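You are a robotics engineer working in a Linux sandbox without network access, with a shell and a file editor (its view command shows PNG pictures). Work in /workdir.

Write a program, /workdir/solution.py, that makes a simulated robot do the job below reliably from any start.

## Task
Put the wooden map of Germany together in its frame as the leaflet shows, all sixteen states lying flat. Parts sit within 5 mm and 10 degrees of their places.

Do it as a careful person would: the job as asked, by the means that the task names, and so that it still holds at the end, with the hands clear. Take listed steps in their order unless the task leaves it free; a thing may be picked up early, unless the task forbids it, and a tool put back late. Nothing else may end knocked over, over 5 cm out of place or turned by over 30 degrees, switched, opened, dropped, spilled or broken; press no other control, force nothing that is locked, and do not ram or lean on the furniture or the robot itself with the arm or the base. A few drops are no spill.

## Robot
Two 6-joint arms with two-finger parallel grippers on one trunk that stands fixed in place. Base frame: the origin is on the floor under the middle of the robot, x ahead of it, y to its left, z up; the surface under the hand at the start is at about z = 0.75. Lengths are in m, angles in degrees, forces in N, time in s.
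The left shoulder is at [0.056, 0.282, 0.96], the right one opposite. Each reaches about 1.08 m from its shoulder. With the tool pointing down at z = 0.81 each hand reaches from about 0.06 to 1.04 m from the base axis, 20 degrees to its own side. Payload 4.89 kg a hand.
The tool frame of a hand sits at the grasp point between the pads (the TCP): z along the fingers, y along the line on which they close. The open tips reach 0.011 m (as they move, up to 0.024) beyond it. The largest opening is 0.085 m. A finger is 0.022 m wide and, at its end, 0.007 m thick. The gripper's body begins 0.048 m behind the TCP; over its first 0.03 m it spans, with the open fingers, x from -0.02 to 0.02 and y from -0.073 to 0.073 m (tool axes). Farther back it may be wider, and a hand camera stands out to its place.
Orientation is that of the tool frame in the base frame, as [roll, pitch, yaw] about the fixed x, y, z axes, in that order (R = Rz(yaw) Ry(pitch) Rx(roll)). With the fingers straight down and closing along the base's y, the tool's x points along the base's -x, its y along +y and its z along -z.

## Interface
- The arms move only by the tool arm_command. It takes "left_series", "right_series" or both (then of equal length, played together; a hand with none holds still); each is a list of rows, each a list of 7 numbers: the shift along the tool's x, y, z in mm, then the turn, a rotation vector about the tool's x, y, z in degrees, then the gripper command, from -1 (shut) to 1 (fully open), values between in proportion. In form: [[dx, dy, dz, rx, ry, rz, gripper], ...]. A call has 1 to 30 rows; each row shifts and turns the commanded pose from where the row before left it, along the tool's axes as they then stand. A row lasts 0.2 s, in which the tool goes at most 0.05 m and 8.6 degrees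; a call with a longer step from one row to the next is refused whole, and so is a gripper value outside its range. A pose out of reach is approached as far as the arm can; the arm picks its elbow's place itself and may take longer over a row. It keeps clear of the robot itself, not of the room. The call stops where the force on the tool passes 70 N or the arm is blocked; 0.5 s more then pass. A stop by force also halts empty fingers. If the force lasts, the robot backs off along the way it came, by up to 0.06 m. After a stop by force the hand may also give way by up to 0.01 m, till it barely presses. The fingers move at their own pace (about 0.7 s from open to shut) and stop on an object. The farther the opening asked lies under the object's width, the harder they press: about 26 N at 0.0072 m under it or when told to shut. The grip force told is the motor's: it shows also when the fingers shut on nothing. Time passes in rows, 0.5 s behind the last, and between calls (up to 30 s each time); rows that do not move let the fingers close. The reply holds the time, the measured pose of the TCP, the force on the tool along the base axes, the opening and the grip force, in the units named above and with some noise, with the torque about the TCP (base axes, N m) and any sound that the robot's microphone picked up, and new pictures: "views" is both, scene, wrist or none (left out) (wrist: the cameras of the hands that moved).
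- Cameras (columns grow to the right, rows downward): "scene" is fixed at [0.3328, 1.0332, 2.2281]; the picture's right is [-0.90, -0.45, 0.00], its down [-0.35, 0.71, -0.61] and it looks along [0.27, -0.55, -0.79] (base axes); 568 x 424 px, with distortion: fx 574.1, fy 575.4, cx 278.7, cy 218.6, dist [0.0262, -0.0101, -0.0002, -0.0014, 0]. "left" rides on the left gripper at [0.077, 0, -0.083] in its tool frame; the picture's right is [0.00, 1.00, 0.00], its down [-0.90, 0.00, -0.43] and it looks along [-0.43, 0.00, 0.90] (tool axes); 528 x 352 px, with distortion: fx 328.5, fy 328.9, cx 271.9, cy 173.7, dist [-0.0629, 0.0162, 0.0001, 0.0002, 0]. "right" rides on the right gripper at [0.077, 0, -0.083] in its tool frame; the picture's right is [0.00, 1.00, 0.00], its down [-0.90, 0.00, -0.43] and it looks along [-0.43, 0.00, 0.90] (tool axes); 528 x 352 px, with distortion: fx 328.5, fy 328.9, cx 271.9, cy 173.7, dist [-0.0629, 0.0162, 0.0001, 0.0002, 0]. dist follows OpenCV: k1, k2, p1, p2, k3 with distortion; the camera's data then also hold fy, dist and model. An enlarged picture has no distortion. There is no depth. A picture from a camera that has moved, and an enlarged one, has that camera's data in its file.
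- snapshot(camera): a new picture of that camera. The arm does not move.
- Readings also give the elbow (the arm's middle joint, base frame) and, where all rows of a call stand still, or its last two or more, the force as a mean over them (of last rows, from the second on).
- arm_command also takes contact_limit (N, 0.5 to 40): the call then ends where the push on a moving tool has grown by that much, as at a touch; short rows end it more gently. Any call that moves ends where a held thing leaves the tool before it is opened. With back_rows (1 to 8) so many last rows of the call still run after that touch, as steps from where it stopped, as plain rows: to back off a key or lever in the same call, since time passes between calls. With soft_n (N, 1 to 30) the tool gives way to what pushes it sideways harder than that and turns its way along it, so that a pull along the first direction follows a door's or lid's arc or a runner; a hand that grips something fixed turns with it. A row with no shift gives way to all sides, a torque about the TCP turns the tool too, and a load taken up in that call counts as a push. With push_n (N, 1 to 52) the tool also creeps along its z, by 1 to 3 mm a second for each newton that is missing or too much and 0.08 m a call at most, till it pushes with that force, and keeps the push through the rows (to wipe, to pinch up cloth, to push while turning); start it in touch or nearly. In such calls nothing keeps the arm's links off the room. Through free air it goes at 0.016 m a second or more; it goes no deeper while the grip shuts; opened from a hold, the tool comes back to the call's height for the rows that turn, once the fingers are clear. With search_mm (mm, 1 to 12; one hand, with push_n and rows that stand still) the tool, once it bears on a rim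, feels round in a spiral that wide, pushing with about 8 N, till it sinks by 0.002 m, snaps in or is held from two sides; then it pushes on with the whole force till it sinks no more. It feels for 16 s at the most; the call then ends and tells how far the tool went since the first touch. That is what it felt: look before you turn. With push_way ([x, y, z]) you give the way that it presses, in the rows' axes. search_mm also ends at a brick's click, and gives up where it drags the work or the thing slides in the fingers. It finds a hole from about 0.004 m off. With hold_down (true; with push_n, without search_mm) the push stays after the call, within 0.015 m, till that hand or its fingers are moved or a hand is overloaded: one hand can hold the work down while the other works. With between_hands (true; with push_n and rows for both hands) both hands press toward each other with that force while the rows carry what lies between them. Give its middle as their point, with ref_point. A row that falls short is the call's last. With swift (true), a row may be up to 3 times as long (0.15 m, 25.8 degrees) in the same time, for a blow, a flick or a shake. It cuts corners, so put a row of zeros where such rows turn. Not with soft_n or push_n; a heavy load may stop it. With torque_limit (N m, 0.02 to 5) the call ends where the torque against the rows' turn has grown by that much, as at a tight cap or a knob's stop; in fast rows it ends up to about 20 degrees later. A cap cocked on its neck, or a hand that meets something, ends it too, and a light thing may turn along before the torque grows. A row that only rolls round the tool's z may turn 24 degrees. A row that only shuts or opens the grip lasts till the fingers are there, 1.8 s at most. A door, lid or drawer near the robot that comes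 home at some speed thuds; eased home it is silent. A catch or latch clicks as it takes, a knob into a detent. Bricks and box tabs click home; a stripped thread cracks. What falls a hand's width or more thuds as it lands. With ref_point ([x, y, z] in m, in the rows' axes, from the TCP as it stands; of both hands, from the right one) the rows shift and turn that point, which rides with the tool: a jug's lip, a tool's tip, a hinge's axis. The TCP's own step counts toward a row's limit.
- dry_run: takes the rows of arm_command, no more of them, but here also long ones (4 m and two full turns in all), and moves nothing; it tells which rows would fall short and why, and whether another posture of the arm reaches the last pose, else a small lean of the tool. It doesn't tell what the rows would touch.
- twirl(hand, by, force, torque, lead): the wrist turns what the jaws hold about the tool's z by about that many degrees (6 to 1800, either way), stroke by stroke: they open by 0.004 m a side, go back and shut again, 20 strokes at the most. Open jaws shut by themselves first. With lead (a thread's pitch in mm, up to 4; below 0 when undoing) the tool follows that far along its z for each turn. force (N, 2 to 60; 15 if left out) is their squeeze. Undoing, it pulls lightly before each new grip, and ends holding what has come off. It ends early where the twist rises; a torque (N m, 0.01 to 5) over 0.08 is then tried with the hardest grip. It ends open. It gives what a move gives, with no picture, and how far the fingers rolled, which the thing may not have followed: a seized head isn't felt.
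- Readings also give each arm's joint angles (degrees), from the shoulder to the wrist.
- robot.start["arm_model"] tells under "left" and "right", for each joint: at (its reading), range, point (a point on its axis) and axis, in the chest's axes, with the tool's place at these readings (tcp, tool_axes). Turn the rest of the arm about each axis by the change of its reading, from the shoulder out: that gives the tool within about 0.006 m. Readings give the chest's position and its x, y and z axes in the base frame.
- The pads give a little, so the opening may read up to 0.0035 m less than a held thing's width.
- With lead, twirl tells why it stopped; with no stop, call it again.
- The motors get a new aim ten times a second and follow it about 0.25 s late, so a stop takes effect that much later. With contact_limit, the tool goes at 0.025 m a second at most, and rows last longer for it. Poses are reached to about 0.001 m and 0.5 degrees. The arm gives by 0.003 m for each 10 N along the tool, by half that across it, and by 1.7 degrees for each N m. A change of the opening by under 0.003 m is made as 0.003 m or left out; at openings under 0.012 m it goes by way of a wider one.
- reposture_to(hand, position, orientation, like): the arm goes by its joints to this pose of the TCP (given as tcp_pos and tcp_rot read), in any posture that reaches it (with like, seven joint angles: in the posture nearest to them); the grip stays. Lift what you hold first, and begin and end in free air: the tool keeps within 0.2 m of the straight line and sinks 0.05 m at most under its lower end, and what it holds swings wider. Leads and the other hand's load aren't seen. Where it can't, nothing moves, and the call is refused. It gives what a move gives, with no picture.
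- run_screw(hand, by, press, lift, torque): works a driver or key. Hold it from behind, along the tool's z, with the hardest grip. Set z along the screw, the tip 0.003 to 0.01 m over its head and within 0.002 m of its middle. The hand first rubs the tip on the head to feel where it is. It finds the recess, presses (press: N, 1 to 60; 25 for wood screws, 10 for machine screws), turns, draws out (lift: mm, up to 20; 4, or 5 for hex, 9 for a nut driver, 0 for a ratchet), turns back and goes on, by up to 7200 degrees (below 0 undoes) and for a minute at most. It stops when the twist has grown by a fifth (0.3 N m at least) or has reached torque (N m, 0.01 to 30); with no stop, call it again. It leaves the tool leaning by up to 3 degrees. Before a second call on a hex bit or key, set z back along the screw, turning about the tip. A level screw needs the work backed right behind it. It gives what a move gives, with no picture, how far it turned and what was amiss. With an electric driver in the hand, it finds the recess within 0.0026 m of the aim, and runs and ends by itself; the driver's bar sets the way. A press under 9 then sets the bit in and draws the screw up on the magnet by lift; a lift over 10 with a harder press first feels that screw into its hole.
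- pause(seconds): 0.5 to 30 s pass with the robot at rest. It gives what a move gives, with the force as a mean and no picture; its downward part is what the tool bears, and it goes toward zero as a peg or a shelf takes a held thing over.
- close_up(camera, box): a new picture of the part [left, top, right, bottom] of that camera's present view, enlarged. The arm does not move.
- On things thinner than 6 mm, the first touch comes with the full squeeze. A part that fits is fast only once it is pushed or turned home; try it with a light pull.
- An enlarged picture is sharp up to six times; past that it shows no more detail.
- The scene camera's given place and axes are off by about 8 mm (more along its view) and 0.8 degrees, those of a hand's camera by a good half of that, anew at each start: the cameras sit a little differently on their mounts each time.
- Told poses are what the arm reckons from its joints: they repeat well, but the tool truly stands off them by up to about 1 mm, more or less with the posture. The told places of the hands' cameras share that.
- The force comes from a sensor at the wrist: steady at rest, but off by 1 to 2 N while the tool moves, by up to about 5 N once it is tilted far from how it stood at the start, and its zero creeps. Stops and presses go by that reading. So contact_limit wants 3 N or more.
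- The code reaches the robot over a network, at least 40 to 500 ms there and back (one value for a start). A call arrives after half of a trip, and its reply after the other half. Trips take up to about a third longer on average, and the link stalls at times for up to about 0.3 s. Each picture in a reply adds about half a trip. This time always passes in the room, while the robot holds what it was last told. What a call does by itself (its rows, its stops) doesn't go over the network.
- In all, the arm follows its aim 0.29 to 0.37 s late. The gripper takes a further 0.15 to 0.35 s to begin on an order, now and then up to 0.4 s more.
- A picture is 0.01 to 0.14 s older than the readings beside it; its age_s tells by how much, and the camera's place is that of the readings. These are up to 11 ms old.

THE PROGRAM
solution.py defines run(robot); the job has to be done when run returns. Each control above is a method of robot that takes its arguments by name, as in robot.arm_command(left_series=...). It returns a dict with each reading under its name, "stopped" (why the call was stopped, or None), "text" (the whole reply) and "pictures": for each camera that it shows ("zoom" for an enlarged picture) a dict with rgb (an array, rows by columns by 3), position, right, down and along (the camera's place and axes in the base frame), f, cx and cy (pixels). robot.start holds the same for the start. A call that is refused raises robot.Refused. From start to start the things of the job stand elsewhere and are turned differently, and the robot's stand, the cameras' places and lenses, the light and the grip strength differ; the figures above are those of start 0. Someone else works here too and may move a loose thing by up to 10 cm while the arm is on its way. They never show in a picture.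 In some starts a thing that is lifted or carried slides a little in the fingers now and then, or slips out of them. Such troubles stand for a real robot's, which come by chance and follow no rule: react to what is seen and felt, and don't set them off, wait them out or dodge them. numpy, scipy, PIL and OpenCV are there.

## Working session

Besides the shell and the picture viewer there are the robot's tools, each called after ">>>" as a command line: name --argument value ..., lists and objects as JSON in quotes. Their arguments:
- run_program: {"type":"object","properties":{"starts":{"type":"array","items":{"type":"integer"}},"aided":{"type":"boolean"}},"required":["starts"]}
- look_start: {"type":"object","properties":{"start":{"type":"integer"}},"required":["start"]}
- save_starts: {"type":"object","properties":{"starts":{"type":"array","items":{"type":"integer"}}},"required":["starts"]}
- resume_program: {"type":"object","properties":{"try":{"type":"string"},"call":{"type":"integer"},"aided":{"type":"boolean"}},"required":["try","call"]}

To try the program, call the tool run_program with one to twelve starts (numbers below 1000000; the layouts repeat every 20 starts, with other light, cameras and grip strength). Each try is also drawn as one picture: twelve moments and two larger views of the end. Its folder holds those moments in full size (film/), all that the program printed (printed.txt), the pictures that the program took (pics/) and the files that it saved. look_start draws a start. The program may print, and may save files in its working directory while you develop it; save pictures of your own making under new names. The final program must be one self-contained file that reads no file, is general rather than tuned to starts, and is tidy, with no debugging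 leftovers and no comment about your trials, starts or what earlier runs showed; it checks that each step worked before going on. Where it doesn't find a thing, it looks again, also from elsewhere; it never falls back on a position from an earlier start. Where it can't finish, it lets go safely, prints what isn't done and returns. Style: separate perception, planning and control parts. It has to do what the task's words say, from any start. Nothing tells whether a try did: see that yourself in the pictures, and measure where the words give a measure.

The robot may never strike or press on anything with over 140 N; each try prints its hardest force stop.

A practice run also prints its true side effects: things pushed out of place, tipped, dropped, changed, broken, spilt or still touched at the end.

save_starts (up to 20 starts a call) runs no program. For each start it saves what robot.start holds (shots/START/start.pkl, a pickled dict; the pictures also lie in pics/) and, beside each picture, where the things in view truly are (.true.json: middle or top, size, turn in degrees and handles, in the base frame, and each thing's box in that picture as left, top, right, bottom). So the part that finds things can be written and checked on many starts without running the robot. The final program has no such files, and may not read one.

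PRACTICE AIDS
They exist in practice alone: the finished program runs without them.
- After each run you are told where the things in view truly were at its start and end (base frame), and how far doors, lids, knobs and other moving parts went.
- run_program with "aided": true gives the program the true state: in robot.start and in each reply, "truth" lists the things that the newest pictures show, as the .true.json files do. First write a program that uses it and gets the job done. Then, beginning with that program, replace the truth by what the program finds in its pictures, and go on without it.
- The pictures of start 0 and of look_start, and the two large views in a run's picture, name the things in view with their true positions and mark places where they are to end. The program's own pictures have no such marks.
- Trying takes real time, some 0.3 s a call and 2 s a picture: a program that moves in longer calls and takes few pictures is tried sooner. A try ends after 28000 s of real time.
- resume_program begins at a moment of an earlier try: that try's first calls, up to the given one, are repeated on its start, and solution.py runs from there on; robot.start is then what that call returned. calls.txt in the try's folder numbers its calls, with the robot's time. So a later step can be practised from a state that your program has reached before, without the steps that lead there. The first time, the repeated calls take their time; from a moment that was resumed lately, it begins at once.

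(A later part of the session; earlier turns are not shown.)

>>> run_program --starts '[200,203,206,210,213,215]' --aided true

```text
start 200: the program ran to its end; ended at 1459 s after 804 calls; force stops 0; side effects: none; picture: runs/016_start200/film.png
truly, at the start (base frame, m): map frame middle [0.77, 0.052, 0.757], turned -90.0 degrees; bavaria piece middle [0.68, 0.297, 0.766], turned -20.0 degrees; lower saxony piece middle [0.674, -0.173, 0.766], turned -157.0 degrees; north rhine-westphalia piece middle [0.876, -0.332, 0.766], turned -88.0 degrees; baden-wuerttemberg piece middle [0.898, 0.292, 0.766], turned -158.0 degrees; brandenburg piece middle [0.671, 0.438, 0.766], turned -152.0 degrees; mecklenburg piece middle [0.654, -0.329, 0.766], turned -95.0 degrees; saxony-anhalt piece middle [0.881, -0.189, 0.766], turned -150.0 degrees; hesse piece middle [0.877, 0.448, 0.766], turned -40.0 degrees; rhineland-palatinate piece middle [0.773, 0.444, 0.766], turned -30.0 degrees; saxony piece middle [0.715, -0.337, 0.766], turned -99.0 degrees; thuringia piece middle [0.832, -0.248, 0.766], turned -105.0 degrees; schleswig-holstein piece middle [0.85, 0.372, 0.766], turned -112.0 degrees; saarland piece middle [0.788, 0.338, 0.766], turned -70.0 degrees; hamburg peg middle [0.903, -0.254, 0.766], turned -149.0 degrees; bremen peg middle [0.784, -0.308, 0.766], turned 88.0 degrees
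truly, at the end (base frame, m): map frame middle [0.77, 0.052, 0.757], turned -90.0 degrees; bavaria piece middle [0.684, 0.027, 0.77], turned -90.0 degrees; lower saxony piece middle [0.83, 0.085, 0.77], turned -90.0 degrees; north rhine-westphalia piece middle [0.782, 0.122, 0.77], turned -90.0 degrees; baden-wuerttemberg piece middle [0.674, 0.087, 0.77], turned -90.0 degrees; brandenburg piece middle [0.823, -0.012, 0.775], turned -91.0 degrees; mecklenburg piece middle [0.88, 0.002, 0.77], turned -89.0 degrees; saxony-anhalt piece middle [0.806, 0.018, 0.77], turned -90.0 degrees; hesse piece middle [0.748, 0.088, 0.77], turned -89.0 degrees; rhineland-palatinate piece middle [0.725, 0.131, 0.77], turned -90.0 degrees; saxony piece middle [0.763, -0.023, 0.77], turned -90.0 degrees; thuringia piece middle [0.764, 0.032, 0.77], turned -90.0 degrees; schleswig-holstein piece middle [0.889, 0.068, 0.77], turned -91.0 degrees; saarland piece middle [0.702, 0.141, 0.77], turned -90.0 degrees; hamburg peg middle [0.865, 0.064, 0.77], turned -150.0 degrees; bremen peg middle [0.848, 0.093, 0.776], turned 111.0 degrees
Saarland: d
Berlin: it is not where it was
Berlin: d
Bremen: d
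Brandenburg: it does not go in
Brandenburg: it does not lie well in its place
Brandenburg: it does not lie well in its place
Brandenburg: it is not where it was
Brandenburg: it does not lie well in its place
Hamburg: d
All sixteen states lie in the frame.
robot time 1458, real 2027, cpu 108, pictures 264

start 203: the program ran to its end; ended at 1706 s after 880 calls; force stops 0; side effects: none; picture: runs/016_start203/film.png
truly, at the start (base frame, m): map frame middle [0.664, 0.058, 0.757], turned -90.0 degrees; bavaria piece middle [0.576, 0.304, 0.766], turned -21.0 degrees; lower saxony piece middle [0.574, -0.173, 0.766], turned -157.0 degrees; north rhine-westphalia piece middle [0.777, -0.332, 0.766], turned -88.0 degrees; baden-wuerttemberg piece middle [0.793, 0.293, 0.766], turned -159.0 degrees; brandenburg piece middle [0.571, 0.445, 0.766], turned -154.0 degrees; mecklenburg piece middle [0.554, -0.328, 0.766], turned -95.0 degrees; saxony-anhalt piece middle [0.781, -0.188, 0.766], turned -150.0 degrees; hesse piece middle [0.73, 0.56, 0.762], turned -89.0 degrees; rhineland-palatinate piece middle [0.673, 0.448, 0.766], turned -32.0 degrees; saxony piece middle [0.615, -0.337, 0.766], turned -99.0 degrees; thuringia piece middle [0.732, -0.248, 0.766], turned -105.0 degrees; schleswig-holstein piece middle [0.748, 0.374, 0.766], turned -113.0 degrees; saarland piece middle [0.685, 0.342, 0.766], turned -72.0 degrees; hamburg peg middle [0.693, -0.326, 0.766], turned 57.0 degrees; bremen peg middle [0.704, -0.378, 0.766], turned 64.0 degrees
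truly, at the end (base frame, m): map frame middle [0.665, 0.058, 0.757], turned -90.0 degrees; bavaria piece middle [0.578, 0.033, 0.77], turned -90.0 degrees; lower saxony piece middle [0.725, 0.092, 0.77], turned -89.0 degrees; north rhine-westphalia piece middle [0.676, 0.128, 0.77], turned -90.0 degrees; baden-wuerttemberg piece middle [0.568, 0.092, 0.77], turned -90.0 degrees; brandenburg piece middle [0.718, -0.006, 0.77], turned -90.0 degrees; mecklenburg piece middle [0.776, 0.008, 0.77], turned -89.0 degrees; saxony-anhalt piece middle [0.702, 0.025, 0.77], turned -89.0 degrees; hesse piece middle [0.641, 0.093, 0.77], turned -89.0 degrees; rhineland-palatinate piece middle [0.618, 0.135, 0.77], turned -89.0 degrees; saxony piece middle [0.657, -0.018, 0.77], turned -90.0 degrees; thuringia piece middle [0.658, 0.038, 0.77], turned -90.0 degrees; schleswig-holstein piece middle [0.784, 0.074, 0.77], turned -90.0 degrees; saarland piece middle [0.595, 0.146, 0.77], turned -89.0 degrees; hamburg peg middle [0.761, 0.07, 0.77], turned 91.0 degrees; bremen peg middle [0.735, 0.096, 0.771], turned 110.0 degrees
Saarland: d
Rhineland-Palatinate: it does not lie well in its place
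Berlin: d
Berlin: it does not go in
Bremen: d
Bremen: no hand can take it
Bremen: no hand can take it
Bremen: no hand can take it
Bremen: no hand can take it
Bremen: no hand can take it
Bremen: no hand can take it
Bremen: no hand can take it
Bremen: no hand can take it
Bremen: no hand can take it
Bremen: no hand can take it
Bremen: no hand can take it
Bremen: no hand can take it
Bremen: no hand can take it
Bremen: no hand can take it
Bremen: no hand can take it
Bremen: no hand can take it
Bremen: no hand can take it
Bremen: no hand can take it
Bremen: no hand can take it
Bremen: no hand can take it
Bremen: no hand can take it
Bremen: no hand can take it
Bremen: no hand can take it
Bremen: no hand can take it
Bremen: no hand can take it
Bremen: no hand can take it
Bremen: no hand can take it
Bremen: no hand can take it
Bremen: no hand can take it
Bremen: no hand can take it
Bremen: no hand can take it
Bremen: no hand can take it
Bremen: no hand can take it
Bremen: no hand can take it
Bremen: no hand can take it
Hamburg: d
Not in the frame: Bremen
robot time 1706, real 2360, cpu 181, pictures 339

start 206: the program ran to its end; ended at 1738 s after 963 calls; force stops 0; side effects: none; picture: runs/016_start206/film.png
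truly, at the start (base frame, m): map frame middle [0.684, -0.055, 0.757], turned -90.0 degrees; bavaria piece middle [0.576, 0.203, 0.766], turned -21.0 degrees; lower saxony piece middle [0.573, -0.273, 0.766], turned -157.0 degrees; north rhine-westphalia piece middle [0.776, -0.432, 0.766], turned -88.0 degrees; baden-wuerttemberg piece middle [0.793, 0.193, 0.766], turned -159.0 degrees; brandenburg piece middle [0.571, 0.345, 0.766], turned -154.0 degrees; mecklenburg piece middle [0.554, -0.429, 0.766], turned -95.0 degrees; saxony-anhalt piece middle [0.91, -0.316, 0.762], turned 91.0 degrees; hesse piece middle [0.776, 0.349, 0.766], turned -42.0 degrees; rhineland-palatinate piece middle [0.687, 0.467, 0.762], turned -82.0 degrees; saxony piece middle [0.615, -0.437, 0.766], turned -99.0 degrees; thuringia piece middle [0.778, -0.32, 0.766], turned 85.0 degrees; schleswig-holstein piece middle [0.748, 0.274, 0.766], turned -113.0 degrees; saarland piece middle [0.685, 0.241, 0.766], turned -72.0 degrees; hamburg peg middle [0.703, -0.424, 0.766], turned 172.0 degrees; bremen peg middle [0.674, -0.322, 0.766], turned -93.0 degrees
truly, at the end (base frame, m): map frame middle [0.684, -0.055, 0.757], turned -90.0 degrees; bavaria piece middle [0.596, -0.08, 0.77], turned -90.0 degrees; lower saxony piece middle [0.744, -0.024, 0.771], turned -89.0 degrees; north rhine-westphalia piece middle [0.694, 0.013, 0.77], turned -91.0 degrees; baden-wuerttemberg piece middle [0.587, -0.02, 0.77], turned -90.0 degrees; brandenburg piece middle [0.737, -0.12, 0.77], turned -90.0 degrees; mecklenburg piece middle [0.794, -0.107, 0.77], turned -90.0 degrees; saxony-anhalt piece middle [0.718, -0.091, 0.77], turned -90.0 degrees; hesse piece middle [0.66, -0.02, 0.77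], turned -91.0 degrees; rhineland-palatinate piece middle [0.638, 0.023, 0.77], turned -91.0 degrees; saxony piece middle [0.676, -0.131, 0.77], turned -90.0 degrees; thuringia piece middle [0.676, -0.076, 0.77], turned -90.0 degrees; schleswig-holstein piece middle [0.803, -0.041, 0.77], turned -89.0 degrees; saarland piece middle [0.616, 0.034, 0.77], turned -90.0 degrees; hamburg peg middle [0.78, -0.046, 0.77], turned 161.0 degrees; bremen peg middle [0.762, -0.016, 0.77], turned -59.0 degrees
Saarland: d
Berlin: d
Bremen: d
Hamburg: d
Bremen: it does not lie well in its place
Bremen: it is not where it was
Bremen: it is not where it was
Bremen: it is not where it was
Bremen: it is not where it was
Bremen: it is not where it was
Bremen: it is not where it was
Bremen: it is not where it was
Bremen: it is not where it was
Bremen: it does not lie well in its place
Bremen: stopped in row 6 (right hand): the force on the tool changed by as much as was asked; the commanded pose now lies on the row's line, as far along as the tool got
Bremen: stopped in row 6 (right hand): the force on the tool changed by as much as was asked; the commanded pose now lies on the row's line, as far along as the tool got
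Bremen: it is not where it was
All sixteen states lie in the frame.
robot time 1738, real 2459, cpu 300, pictures 393

start 210: the program ran to its end; ended at 906 s after 517 calls; force stops 0; side effects: none; picture: runs/016_start210/film.png
truly, at the start (base frame, m): map frame middle [0.762, -0.047, 0.757], turned -88.0 degrees; bavaria piece middle [0.676, 0.204, 0.766], turned -21.0 degrees; lower saxony piece middle [0.674, -0.273, 0.766], turned -157.0 degrees; north rhine-westphalia piece middle [0.837, -0.455, 0.766], turned -14.0 degrees; baden-wuerttemberg piece middle [0.893, 0.193, 0.766], turned -159.0 degrees; brandenburg piece middle [0.671, 0.345, 0.766], turned -154.0 degrees; mecklenburg piece middle [0.654, -0.428, 0.766], turned -95.0 degrees; saxony-anhalt piece middle [1.022, -0.412, 0.762], turned -17.0 degrees; hesse piece middle [0.886, 0.462, 0.762], turned -113.0 degrees; rhineland-palatinate piece middle [0.773, 0.348, 0.766], turned -32.0 degrees; saxony piece middle [0.64, -0.54, 0.762], turned -176.0 degrees; thuringia piece middle [0.838, -0.339, 0.766], turned 167.0 degrees; schleswig-holstein piece middle [0.848, 0.274, 0.766], turned -113.0 degrees; saarland piece middle [0.785, 0.242, 0.766], turned -72.0 degrees; hamburg peg middle [0.903, -0.354, 0.766], turned -149.0 degrees; bremen peg middle [0.762, -0.334, 0.766], turned -108.0 degrees
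truly, at the end (base frame, m): map frame middle [0.762, -0.047, 0.757], turned -88.0 degrees; bavaria piece middle [0.676, -0.073, 0.77], turned -88.0 degrees; lower saxony piece middle [0.821, -0.013, 0.77], turned -90.0 degrees; north rhine-westphalia piece middle [0.771, 0.023, 0.77], turned -88.0 degrees; baden-wuerttemberg piece middle [0.664, -0.013, 0.77], turned -88.0 degrees; brandenburg piece middle [0.816, -0.11, 0.77], turned -89.0 degrees; mecklenburg piece middle [0.873, -0.095, 0.77], turned -88.0 degrees; saxony-anhalt piece middle [0.797, -0.081, 0.77], turned -89.0 degrees; hesse piece middle [0.738, -0.011, 0.77], turned -88.0 degrees; rhineland-palatinate piece middle [0.714, 0.031, 0.77], turned -88.0 degrees; saxony piece middle [0.756, -0.123, 0.77], turned -89.0 degrees; thuringia piece middle [0.755, -0.067, 0.77], turned -89.0 degrees; schleswig-holstein piece middle [0.881, -0.029, 0.77], turned -88.0 degrees; saarland piece middle [0.691, 0.041, 0.77], turned -87.0 degrees; hamburg peg middle [0.856, -0.034, 0.77], turned -106.0 degrees; bremen peg middle [0.838, -0.005, 0.772], turned -60.0 degrees
Saxony-Anhalt: it does not lie well in its place
Saarland: d
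Thuringia: it is not where it was
Berlin: d
solution.py:2038: RuntimeWarning: invalid value encountered in arcsin
  _wrap(Job, "choose", lambda s, a, r, b: f"== {a[0]} {r[0].side} cost {r[1].cost:.1f} tilt {np.degrees(np.arcsin(r[1].grasp[2, 0])):.0f} heading {heading_of(s.loose[a[0]] @ r[1].grasp):.0f}->{heading_of(r[1].place @ r[1].grasp):.0f} direct {r[2]} t={_T[0]} cpu={_tm.process_time():.0f}")
Bremen: d
Hamburg: d
All sixteen states lie in the frame.
robot time 906, real 1237, cpu 71, pictures 163

start 213: the program ran to its end; ended at 1440 s after 771 calls; force stops 0; side effects: none; picture: runs/016_start213/film.png
truly, at the start (base frame, m): map frame middle [0.593, 0.054, 0.757], turned -91.0 degrees; bavaria piece middle [0.516, 0.302, 0.766], turned 173.0 degrees; lower saxony piece middle [0.515, -0.188, 0.766], turned 114.0 degrees; north rhine-westphalia piece middle [0.726, -0.332, 0.766], turned -88.0 degrees; baden-wuerttemberg piece middle [0.744, 0.293, 0.766], turned -159.0 degrees; brandenburg piece middle [0.521, 0.445, 0.766], turned -154.0 degrees; mecklenburg piece middle [0.504, -0.329, 0.766], turned -95.0 degrees; saxony-anhalt piece middle [0.881, -0.193, 0.762], turned 63.0 degrees; hesse piece middle [0.663, 0.568, 0.762], turned 140.0 degrees; rhineland-palatinate piece middle [0.623, 0.448, 0.766], turned -32.0 degrees; saxony piece middle [0.565, -0.337, 0.766], turned -99.0 degrees; thuringia piece middle [0.635, -0.23, 0.766], turned 1.0 degrees; schleswig-holstein piece middle [0.698, 0.374, 0.766], turned -113.0 degrees; saarland piece middle [0.635, 0.341, 0.766], turned -72.0 degrees; hamburg peg middle [0.753, -0.254, 0.766], turned -149.0 degrees; bremen peg middle [0.638, -0.352, 0.766], turned 79.0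 degrees
truly, at the end (base frame, m): map frame middle [0.593, 0.054, 0.757], turned -91.0 degrees; bavaria piece middle [0.506, 0.032, 0.77], turned -91.0 degrees; lower saxony piece middle [0.654, 0.085, 0.77], turned -91.0 degrees; north rhine-westphalia piece middle [0.606, 0.123, 0.77], turned -91.0 degrees; baden-wuerttemberg piece middle [0.497, 0.092, 0.77], turned -91.0 degrees; brandenburg piece middle [0.644, -0.012, 0.77], turned -91.0 degrees; mecklenburg piece middle [0.701, 0.001, 0.77], turned -91.0 degrees; saxony-anhalt piece middle [0.627, 0.019, 0.77], turned -91.0 degrees; hesse piece middle [0.571, 0.09, 0.77], turned -91.0 degrees; rhineland-palatinate piece middle [0.548, 0.134, 0.77], turned -91.0 degrees; saxony piece middle [0.584, -0.021, 0.77], turned -91.0 degrees; thuringia piece middle [0.586, 0.034, 0.77], turned -92.0 degrees; schleswig-holstein piece middle [0.713, 0.067, 0.77], turned -91.0 degrees; saarland piece middle [0.527, 0.145, 0.77], turned -91.0 degrees; hamburg peg middle [0.688, 0.063, 0.77], turned -179.0 degrees; bremen peg middle [0.67, 0.091, 0.772], turned 99.0 degrees
Saarland: d
Berlin: d
Berlin: stopped in row 7 (right hand): the force on the tool changed by as much as was asked; the commanded pose now lies on the row's line, as far along as the tool got
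Bremen: d
Hamburg: d
Bremen: the fingers missed the knob
Bremen: it is not where it was
Bremen: it is not where it was
Bremen: it is not where it was
Bremen: it is not where it was
Bremen: it is not where it was
Bremen: it is not where it was
Bremen: it is not where it was
Bremen: it is not where it was
Bremen: it is not where it was
Not in the frame: Bremen
robot time 1440, real 1954, cpu 285, pictures 320

start 215: the program ran to its end; ended at 1009 s after 562 calls; force stops 0; side effects: none; picture: runs/016_start215/film.png
truly, at the start (base frame, m): map frame middle [0.675, -0.049, 0.757], turned -92.0 degrees; bavaria piece middle [0.576, 0.204, 0.766], turned -21.0 degrees; lower saxony piece middle [0.574, -0.273, 0.766], turned -157.0 degrees; north rhine-westphalia piece middle [0.777, -0.432, 0.766], turned -88.0 degrees; baden-wuerttemberg piece middle [0.793, 0.193, 0.766], turned -159.0 degrees; brandenburg piece middle [0.571, 0.345, 0.766], turned -154.0 degrees; mecklenburg piece middle [0.554, -0.428, 0.766], turned -95.0 degrees; saxony-anhalt piece middle [0.922, -0.301, 0.762], turned 26.0 degrees; hesse piece middle [0.731, 0.462, 0.762], turned -90.0 degrees; rhineland-palatinate piece middle [0.673, 0.348, 0.766], turned -32.0 degrees; saxony piece middle [0.615, -0.437, 0.766], turned -99.0 degrees; thuringia piece middle [0.732, -0.348, 0.766], turned -105.0 degrees; schleswig-holstein piece middle [0.748, 0.274, 0.766], turned -113.0 degrees; saarland piece middle [0.685, 0.242, 0.766], turned -72.0 degrees; hamburg peg middle [0.803, -0.354, 0.766], turned -149.0 degrees; bremen peg middle [0.69, -0.433, 0.766], turned -178.0 degrees
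truly, at the end (base frame, m): map frame middle [0.675, -0.049, 0.757], turned -92.0 degrees; bavaria piece middle [0.588, -0.07, 0.77], turned -92.0 degrees; lower saxony piece middle [0.737, -0.019, 0.77], turned -92.0 degrees; north rhine-westphalia piece middle [0.69, 0.02, 0.77], turned -93.0 degrees; baden-wuerttemberg piece middle [0.581, -0.01, 0.77], turned -92.0 degrees; brandenburg piece middle [0.725, -0.115, 0.77], turned -93.0 degrees; mecklenburg piece middle [0.782, -0.105, 0.77], turned -93.0 degrees; saxony-anhalt piece middle [0.709, -0.085, 0.77], turned -92.0 degrees; hesse piece middle [0.654, -0.013, 0.77], turned -92.0 degrees; rhineland-palatinate piece middle [0.633, 0.031, 0.77], turned -93.0 degrees; saxony piece middle [0.665, -0.124, 0.77], turned -93.0 degrees; thuringia piece middle [0.668, -0.069, 0.77], turned -92.0 degrees; schleswig-holstein piece middle [0.796, -0.038, 0.77], turned -92.0 degrees; saarland piece middle [0.611, 0.043, 0.77], turned -92.0 degrees; hamburg peg middle [0.772, -0.042, 0.77], turned -117.0 degrees; bremen peg middle [0.755, -0.012, 0.77], turned -170.0 degrees
Mecklenburg: it is not seen in the fingers
Saarland: d
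Berlin: d
Bremen: d
Bremen: it is not where it was
Hamburg: d
Hamburg: it does not lie well in its place
All sixteen states lie in the frame.
robot time 1009, real 1330, cpu 93, pictures 189
```

```bash
cd /workdir && sed -n '/^== Berlin/,$p' runs/016_start200/dev.txt | grep -vE "register|changed by|align miss" | cut -c1-165 | sed 's/^ *//' | head -150
```

```text
== Berlin left cost 2.7 tilt -6 heading 0->-0 direct True t=512.5 cpu=22
[106] lying v83 Berlin sup 0.00/116 cred 0.00 at [825.6, 289.3, 754.0] 0.0 lean 0.0 moved [-0.0, 0.0, 0.0]
!! take: it is not where it was t=525.1
set down, hand at [824.0, 290.0, 836.0] v84 t=525.1
[107] tilted v84 Berlin sup 0.59/78 cred 0.59 at [699.6, 203.3, 755.4] 2.3 lean 33.0
[108] lying v85 Berlin sup 0.41/86 cred 0.14 at [700.7, 203.2, 753.7] 1.8 lean 34.2 moved [1.1, -0.1, -1.8]
[109] tilted v85 Berlin sup 0.47/66 cred 0.47 at [697.4, 201.1, 757.7] 3.7 lean 31.9
[110] tilted v84 Berlin sup 0.38/81 cred 0.37 at [726.4, 196.0, 755.9] 1.2 lean 21.2
spot Berlin at [826.0, 290.0, 750.0] -> False last v85 t=527.4 cpu=26
[111] lying v87 Berlin sup 1.00/115 cred 1.00 at [888.7, 359.7, 754.0] -0.0 lean 0.0 moved [-0.1, -0.2, 0.5]
spot Berlin at [886.0, 340.0, 750.0] -> True last v87 t=534.1 cpu=27
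== Berlin left cost 2.8 tilt -6 heading 70->10 direct True t=534.1 cpu=27
[112] lying v88 Berlin sup 1.00/117 cred 1.00 at [888.7, 359.4, 754.0] -0.0 lean 0.0 moved [-0.1, -0.3, -0.0]
sink 20.0 went [-0.3, -0.1, -19.3] left 0.7 F [-0.7, -0.3, 0.7] op 26.5
[113] held v89 Berlin sup 1.00/89 slid [-0.93, -0.76, -0.04] [-0.0, 0.2, -0.0] off [0.0, 1.1, 38.4, -0.1, -0.0, 30.0]
DROP Berlin off 2.2 height 17 view 91
set down, hand at [823.0, -21.0, 888.0] v91 t=561.1
[115] lying v92 Berlin sup 0.44/115 cred 0.44 at [827.8, -21.3, 754.0] -0.0 lean 0.0 moved [-0.1, -0.1, 1.6]
[116] tilted v92 Berlin sup 0.95/115 cred 0.95 at [827.3, -20.0, 761.4] -9.2 lean 14.2
toppled v92 Berlin cred 0.70 at [827.8, -21.1, 766.1] az -109 lean 178
toppled v92 Berlin cred 0.74 at [827.5, -21.2, 767.3] az -150 lean 179
toppled v92 Berlin cred 0.72 at [827.6, -21.1, 766.7] az -106 lean 179
toppled v92 Berlin cred 0.67 at [827.5, -21.1, 767.1] az -110 lean 179
spot Berlin at [826.0, -20.0, 750.0] -> True last v92 t=572.0 cpu=30
[118] check v93 Berlin sup 0.61/166 off [0.5, -0.6, 0.1, -0.2, 0.2, 0.0]
[120] check v93 Berlin sup 0.59/331 off [0.5, -0.5, -0.3, -0.9, 1.1, 0.0]
!! check: it does not lie well in its place t=580.5
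recheck Berlin -> False loose False t=580.5
[121] tilted v97 Berlin sup 0.61/51 cred 0.04 at [823.4, 17.3, 761.3] -5.7 lean 32.2
[122] tilted v97 Berlin sup 0.33/40 cred 0.02 at [882.9, 60.8, 758.7] 0.0 lean 34.3
spot Berlin at [700.0, 51.0, 763.0] -> False last v97 t=591.8 cpu=33
[123] lying v99 Berlin sup 0.44/116 cred 0.44 at [825.4, -20.0, 763.0] 0.0 lean 0.0 moved [0.4, -1.7, 2.3]
[124] tilted v99 Berlin sup 1.00/117 cred 1.00 at [826.8, -20.9, 763.2] 1.7 lean 14.2
toppled v99 Berlin cred 0.76 at [824.2, -17.8, 772.3] az -68 lean 128
toppled v99 Berlin cred 0.79 at [824.1, -17.8, 772.3] az -67 lean 129
toppled v99 Berlin cred 0.79 at [824.2, -17.8, 772.4] az -69 lean 128
spot Berlin at [840.0, 51.0, 763.0] -> True last v99 t=596.0 cpu=36
== Berlin left cost 3.3 tilt -6 heading -137->10 direct True t=596.0 cpu=36
[125] lying v100 Berlin sup 1.00/117 cred 1.00 at [827.3, -20.7, 763.1] 1.7 lean 14.4 moved [0.4, 0.2, -0.2]
sink 20.0 went [0.1, 0.1, -19.0] left 1.0 F [0.0, -0.4, 0.8] op 26.0
sink 20.2 went [-0.5, -1.2, -6.0] left 14.2 F [-10.6, 0.6, 25.9] op 12.0
[127] check v101 Berlin sup 0.67/169 off [0.1, 1.8, -0.1, -0.5, 0.0, -0.0]
== Bremen right cost 4.4 tilt -12 heading 2->30 direct True t=620.1 cpu=37
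[128] lying v103 Bremen sup 1.00/116 cred 1.00 at [783.5, -308.5, 753.9] 1.2 lean 0.0 moved [0.0, -0.3, -0.1]
sink 20.0 went [0.1, 0.2, -20.1] left -0.1 F [0.2, -0.9, -0.3] op 26.5
[129] held v104 Bremen sup 0.91/111 slid [-0.28, -0.17, -0.03] [0.0, -0.2, -0.0] off [0.5, 1.6, 39.2, 0.5, -0.3, 119.6]
DROP Bremen off 1.7 height 18 view 106
TRUTH bremen peg [0.848, 0.093, 0.776] yaw 111.0 tilt 1 [0.764, 0.788]
set down, hand at [845.0, 91.0, 891.0] v106 t=654.1
[131] lying v107 Bremen sup 0.86/114 cred 0.86 at [850.0, 91.8, 758.0] 4.0 lean 0.0 moved [-1.7, -0.7, 5.7]
[132] tilted v107 Bremen sup 0.96/116 cred 0.96 at [848.9, 92.0, 761.7] 5.9 lean 1.5
toppled v107 Bremen cred 0.87 at [845.3, 92.0, 771.3] az -2 lean 137
spot Bremen at [849.0, 94.0, 750.0] -> True last v107 t=665.2 cpu=40
[134] check v108 Bremen sup 0.67/166 off [-0.8, -0.6, 0.0, -0.1, 0.4, -0.0]
TRUTH bremen peg [0.848, 0.093, 0.776] yaw 111.0 tilt 1 [0.764, 0.788]
[136] check v108 Bremen sup 0.66/333 off [-0.8, -0.4, -0.1, 0.1, 0.5, 0.0]
TRUTH bremen peg [0.848, 0.093, 0.776] yaw 111.0 tilt 1 [0.764, 0.788]
recheck Bremen -> True loose False t=674.1
[138] check v112 Berlin sup 0.41/168 off [0.7, 0.8, 0.5, -0.2, 0.1, 0.0]
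!! check: it does not lie well in its place t=686.4
[140] check v112 Berlin sup 0.36/332 off [0.7, 0.8, 0.5, 0.2, 0.6, 0.0]
!! check: it does not lie well in its place t=690.4
recheck Berlin -> False loose False t=690.4
[142] check v116 Berlin sup 0.36/165 off [0.5, 0.9, 0.3, -0.2, 0.4, 0.0]
!! check: it does not lie well in its place t=694.2
[144] check v116 Berlin sup 0.45/331 off [0.5, 1.0, 0.3, 0.0, 0.8, 0.0]
!! check: it does not lie well in its place t=698.1
recheck Berlin -> False loose False t=698.1
[145] lying v121 Berlin sup 0.36/119 cred 0.16 at [827.0, -28.1, 754.0] -0.0 lean 0.0 moved [-0.6, 0.3, 0.9]
[146] tilted v121 Berlin sup 0.84/117 cred 0.84 at [828.6, -21.7, 760.8] -5.6 lean 23.7
toppled v121 Berlin cred 0.53 at [823.4, -21.2, 767.7] az -25 lean 119
[147] tilted v120 Berlin sup 0.36/85 cred 0.19 at [770.4, -43.7, 757.4] 3.1 lean 30.7
[148] tilted v120 Berlin sup 0.57/79 cred 0.57 at [840.3, -28.2, 754.9] -0.0 lean 20.2
[149] lying v122 Berlin sup 0.35/116 cred 0.35 at [837.9, -25.8, 751.5] -0.1 lean 19.1 moved [-2.4, 2.4, -3.4]
[150] tilted v122 Berlin sup 0.64/117 cred 0.64 at [834.6, -21.2, 756.0] -4.0 lean 29.7
toppled v122 Berlin cred 0.62 at [827.0, -23.8, 766.5] az -19 lean 126
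spot Berlin at [700.0, 52.0, 763.0] -> True last v122 t=707.9 cpu=50
== Berlin right cost 5.9 tilt -0 heading 37->10 direct True t=707.9 cpu=50
[151] lying v123 Berlin sup 0.83/115 cred 0.83 at [827.6, -21.0, 761.8] -5.6 lean 23.9 moved [-0.9, 0.7, 1.0]
sink 20.0 went [-0.7, 0.0, -20.1] left -0.1 F [-0.5, -1.3, -0.4] op 26.0
[152] held v124 Berlin sup 0.69/104 slid [2.61, -0.0, 2.59] [-0.0, 6.6, -0.0] off [0.0, -2.7, 34.9, -6.4, 2.5, 60.1]
[154] held v126 Berlin sup 0.84/80 slid [-4.59, -0.06, -0.1] [0.0, -15.2, -0.0] off [-0.6, 6.1, 10.9, 15.0, -5.3, 59.3]
sink 13.5 went [0.1, 0.0, -0.1] left 13.4 F [-0.4, 0.0, 1.0] op 11.5
[156] held v128 Berlin sup 0.82/87 slid [-0.07, -0.28, 2.52] [0.0, 5.9, 0.0] off [0.1, 0.9, 7.9, -5.8, 2.0, 58.6]
sink 12.6 went [0.1, 0.1, -2.1] left 10.5 F [-0.5, 0.0, 0.6] op 11.5
sink 12.4 went [-0.2, -0.2, -8.5] left 3.9 F [-0.2, -0.1, 8.2] op 11.5
[159] check v130 Berlin sup 0.67/166 off [-1.0, -0.1, 0.2, -0.6, -0.3, -0.0]
[161] check v132 Brandenbur sup 0.57/141 off [0.1, -1.9, 1.4, -0.6, 1.6, 0.2]
!! check: it does not lie well in its place t=762.3
[163] check v132 Brandenbur sup 0.41/292 off [0.7, 1.2, -2.0, 2.2, 0.2, -0.0]
!! check: it does not lie well in its place t=765.8
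recheck Brandenburg -> False loose False t=765.8
[165] check v134 Brandenbur sup 0.55/140 off [0.2, -1.8, 0.9, -0.2, 1.7, 0.2]
!! check: it does not lie well in its place t=769.3
[167] check v134 Brandenbur sup 0.42/291 off [0.6, -0.2, -1.5, 2.3, 0.8, -1.2]
!! check: it does not lie well in its place t=772.8
recheck Brandenburg -> False loose False t=772.8
[168] lying v137 Brandenbur sup 0.96/144 cred 0.96 at [798.1, -21.0, 762.8] -119.5 lean 0.2 moved [-2.4, 1.8, 3.6]
spot Brandenburg at [700.0, 51.0, 763.0] -> True last v137 t=781.8 cpu=57
== Brandenburg left cost 2.2 tilt -0 heading -149->-120 direct True t=781.8 cpu=57
[169] lying v138 Brandenbur sup 0.97/216 cred 0.97 at [796.9, -19.7, 764.3] -119.5 lean 0.1 moved [-1.1, 1.3, 1.4]
sink 20.0 went [-0.1, 0.2, -20.1] left -0.1 F [-0.5, -0.9, -0.3] op 25.5
[170] held v139 Brandenbur sup 0.80/226 slid [-0.14, 0.42, 0.0] [0.1, 0.1, -0.5] off [0.2, 0.7, 38.2, -0.1, -0.1, 0.5]
[172] held v140 Brandenbur sup 0.86/226 slid [-0.27, -0.06, -0.08] [0.0, 0.2, -0.1] off [-0.4, 0.7, 9.8, 0.1, 0.2, -0.1]
sink 12.8 went [-0.1, -0.1, -4.5] left 8.3 F [-0.9, -1.4, -0.5] op 12.0
[174] held v141 Brandenbur sup 0.82/228 slid [0.73, 0.25, -0.09] [-0.0, 2.1, 0.2] off [-1.0, 1.1, 9.5, 1.2, 1.9, -0.2]
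sink 12.8 went [-0.7, -0.5, -6.4] left 6.4 F [-0.9, -0.5, -0.5] op 12.0
[176] held v142 Brandenbur sup 0.79/227 slid [0.78, -0.43, -0.06] [-0.0, 3.8, 0.3] off [-0.3, 0.1, 10.8, 1.9, 3.1, -0.5]
sink 13.1 went [0.1, -0.3, -7.2] left 5.9 F [-0.5, -0.4, 0.2] op 12.0
[178] held v143 Brandenbur sup 0.90/229 slid [0.56, 0.25, -0.39] [0.1, 3.0, 0.5] off [-0.8, 0.8, 10.3, 1.6, 3.0, -0.6]
sink 13.4 went [-0.1, -0.1, -6.6] left 6.8 F [-1.4, -0.8, 0.3] op 12.0
[180] held v144 Brandenbur sup 0.89/226 slid [0.4, 0.0, 0.06] [0.1, 2.6, 0.5] off [-0.4, 0.9, 9.7, 1.3, 2.5, -0.7]
sink 13.2 went [1.0, -0.4, -6.5] left 6.7 F [-1.2, -0.6, -1.6] op 12.0
!! insert: it does not go in t=843.9
sink 56.5 went [1.2, -0.4, -41.5] left 15.0 F [-0.5, 0.0, -0.1] op 11.5
set down, hand at [642.0, 447.0, 838.0] v145 t=865.4
[182] lying v146 Brandenbur sup 0.97/184 cred 0.97 at [642.9, 446.7, 757.8] -155.6 lean 0.6 moved [-0.2, 0.1, 0.6]
spot Brandenburg at [641.0, 448.0, 750.0] -> True last v146 t=873.6 cpu=60
== Brandenburg left cost 2.6 tilt -0 heading -16->50 direct True t=873.6 cpu=61
[183] lying v147 Brandenbur sup 0.97/167 cred 0.97 at [642.7, 446.8, 757.8] -155.7 lean 0.9 moved [-0.2, 0.0, 0.0]
sink 20.0 went [0.4, 0.2, -20.4] left -0.4 F [-0.2, -0.3, -0.3] op 26.5
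[184] held v148 Brandenbur sup 0.91/143 slid [0.49, -0.45, 0.82] [0.0, -0.3, -0.2] off [0.9, 0.4, 37.2, 0.1, 0.2, -0.1]
[186] held v149 Brandenbur sup 0.91/148 slid [-0.01, -0.33, 0.29] [-0.1, -0.0, -0.1] off [0.3, 0.6, 9.6, -0.2, 0.1, 0.1]
sink 12.3 went [-0.4, -0.6, -6.9] left 5.4 F [-0.8, -0.8, -0.5] op 12.0
[189] check v150 Brandenbur sup 0.99/159 off [-0.2, -0.1, 2.0, 2.1, 3.0, 0.4]
!! check: it does not lie well in its place t=901.6
set down, hand at [800.0, -35.0, 843.0] v151 t=901.6
[191] check v151 Brandenbur sup 0.99/133 off [0.1, -0.2, 2.5, 1.8, 2.6, 0.5]
!! check: it does not lie well in its place t=911.9
[193] check v151 Brandenbur sup 0.96/288 off [0.1, -0.2, 2.6, 1.7, 2.9, 0.5]
!! check: it does not lie well in its place t=915.4
recheck Brandenburg -> False loose True t=915.4
== Brandenburg right cost 2.5 tilt -0 heading 51->50 direct True t=915.4 cpu=62
[194] lying v153 Brandenbur sup 0.96/201 cred 0.96 at [799.9, -34.4, 759.7] -89.3 lean 4.3 moved [0.3, 0.5, -0.9]
sink 20.0 went [0.2, -0.1, -19.8] left 0.2 F [-0.2, -0.3, 0.7] op 25.5
[195] held v154 Brandenbur sup 0.80/129 slid [-0.82, -0.06, 0.08] [0.1, -0.1, -0.1] off [-0.6, 1.0, 38.0, 0.2, 0.2, 0.3]
[197] held v155 Brandenbur sup 0.92/131 slid [0.51, 0.62, -0.68] [-0.0, 0.5, -0.1] off [0.1, -0.6, 10.7, -0.4, -0.5, -0.2]
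sink 13.0 went [0.3, 0.4, -8.6] left 4.4 F [-0.1, 0.0, 0.8] op 11.5
[200] check v156 Brandenbur sup 0.99/149 off [-0.8, 0.6, 1.9, 2.3, 3.6, 0.1]
!! check: it does not lie well in its place t=939.1
set down, hand at [800.0, -35.0, 841.0] v157 t=939.1
[202] check v157 Brandenbur sup 0.88/134 off [-0.6, 0.4, 2.4, 2.3, 3.1, 0.0]
!! check: it does not lie well in its place t=943.9
[204] check v157 Brandenbur sup 0.99/285 off [-0.9, 0.7, 1.8, 2.7, 3.7, -0.0]
!! check: it does not lie well in its place t=947.4
recheck Brandenburg -> False loose True t=947.4
== Brandenburg left cost 3.8 tilt -0 heading -120->-120 direct True t=947.4 cpu=64
[205] lying v159 Brandenbur sup 0.39/241 cred 0.39 at [801.2, -34.6, 759.4] -89.7 lean 3.8 moved [0.5, -0.7, -0.3]
!! take: it is not where it was t=959.5
set down, hand at [799.0, -37.0, 841.0] v160 t=959.5
```

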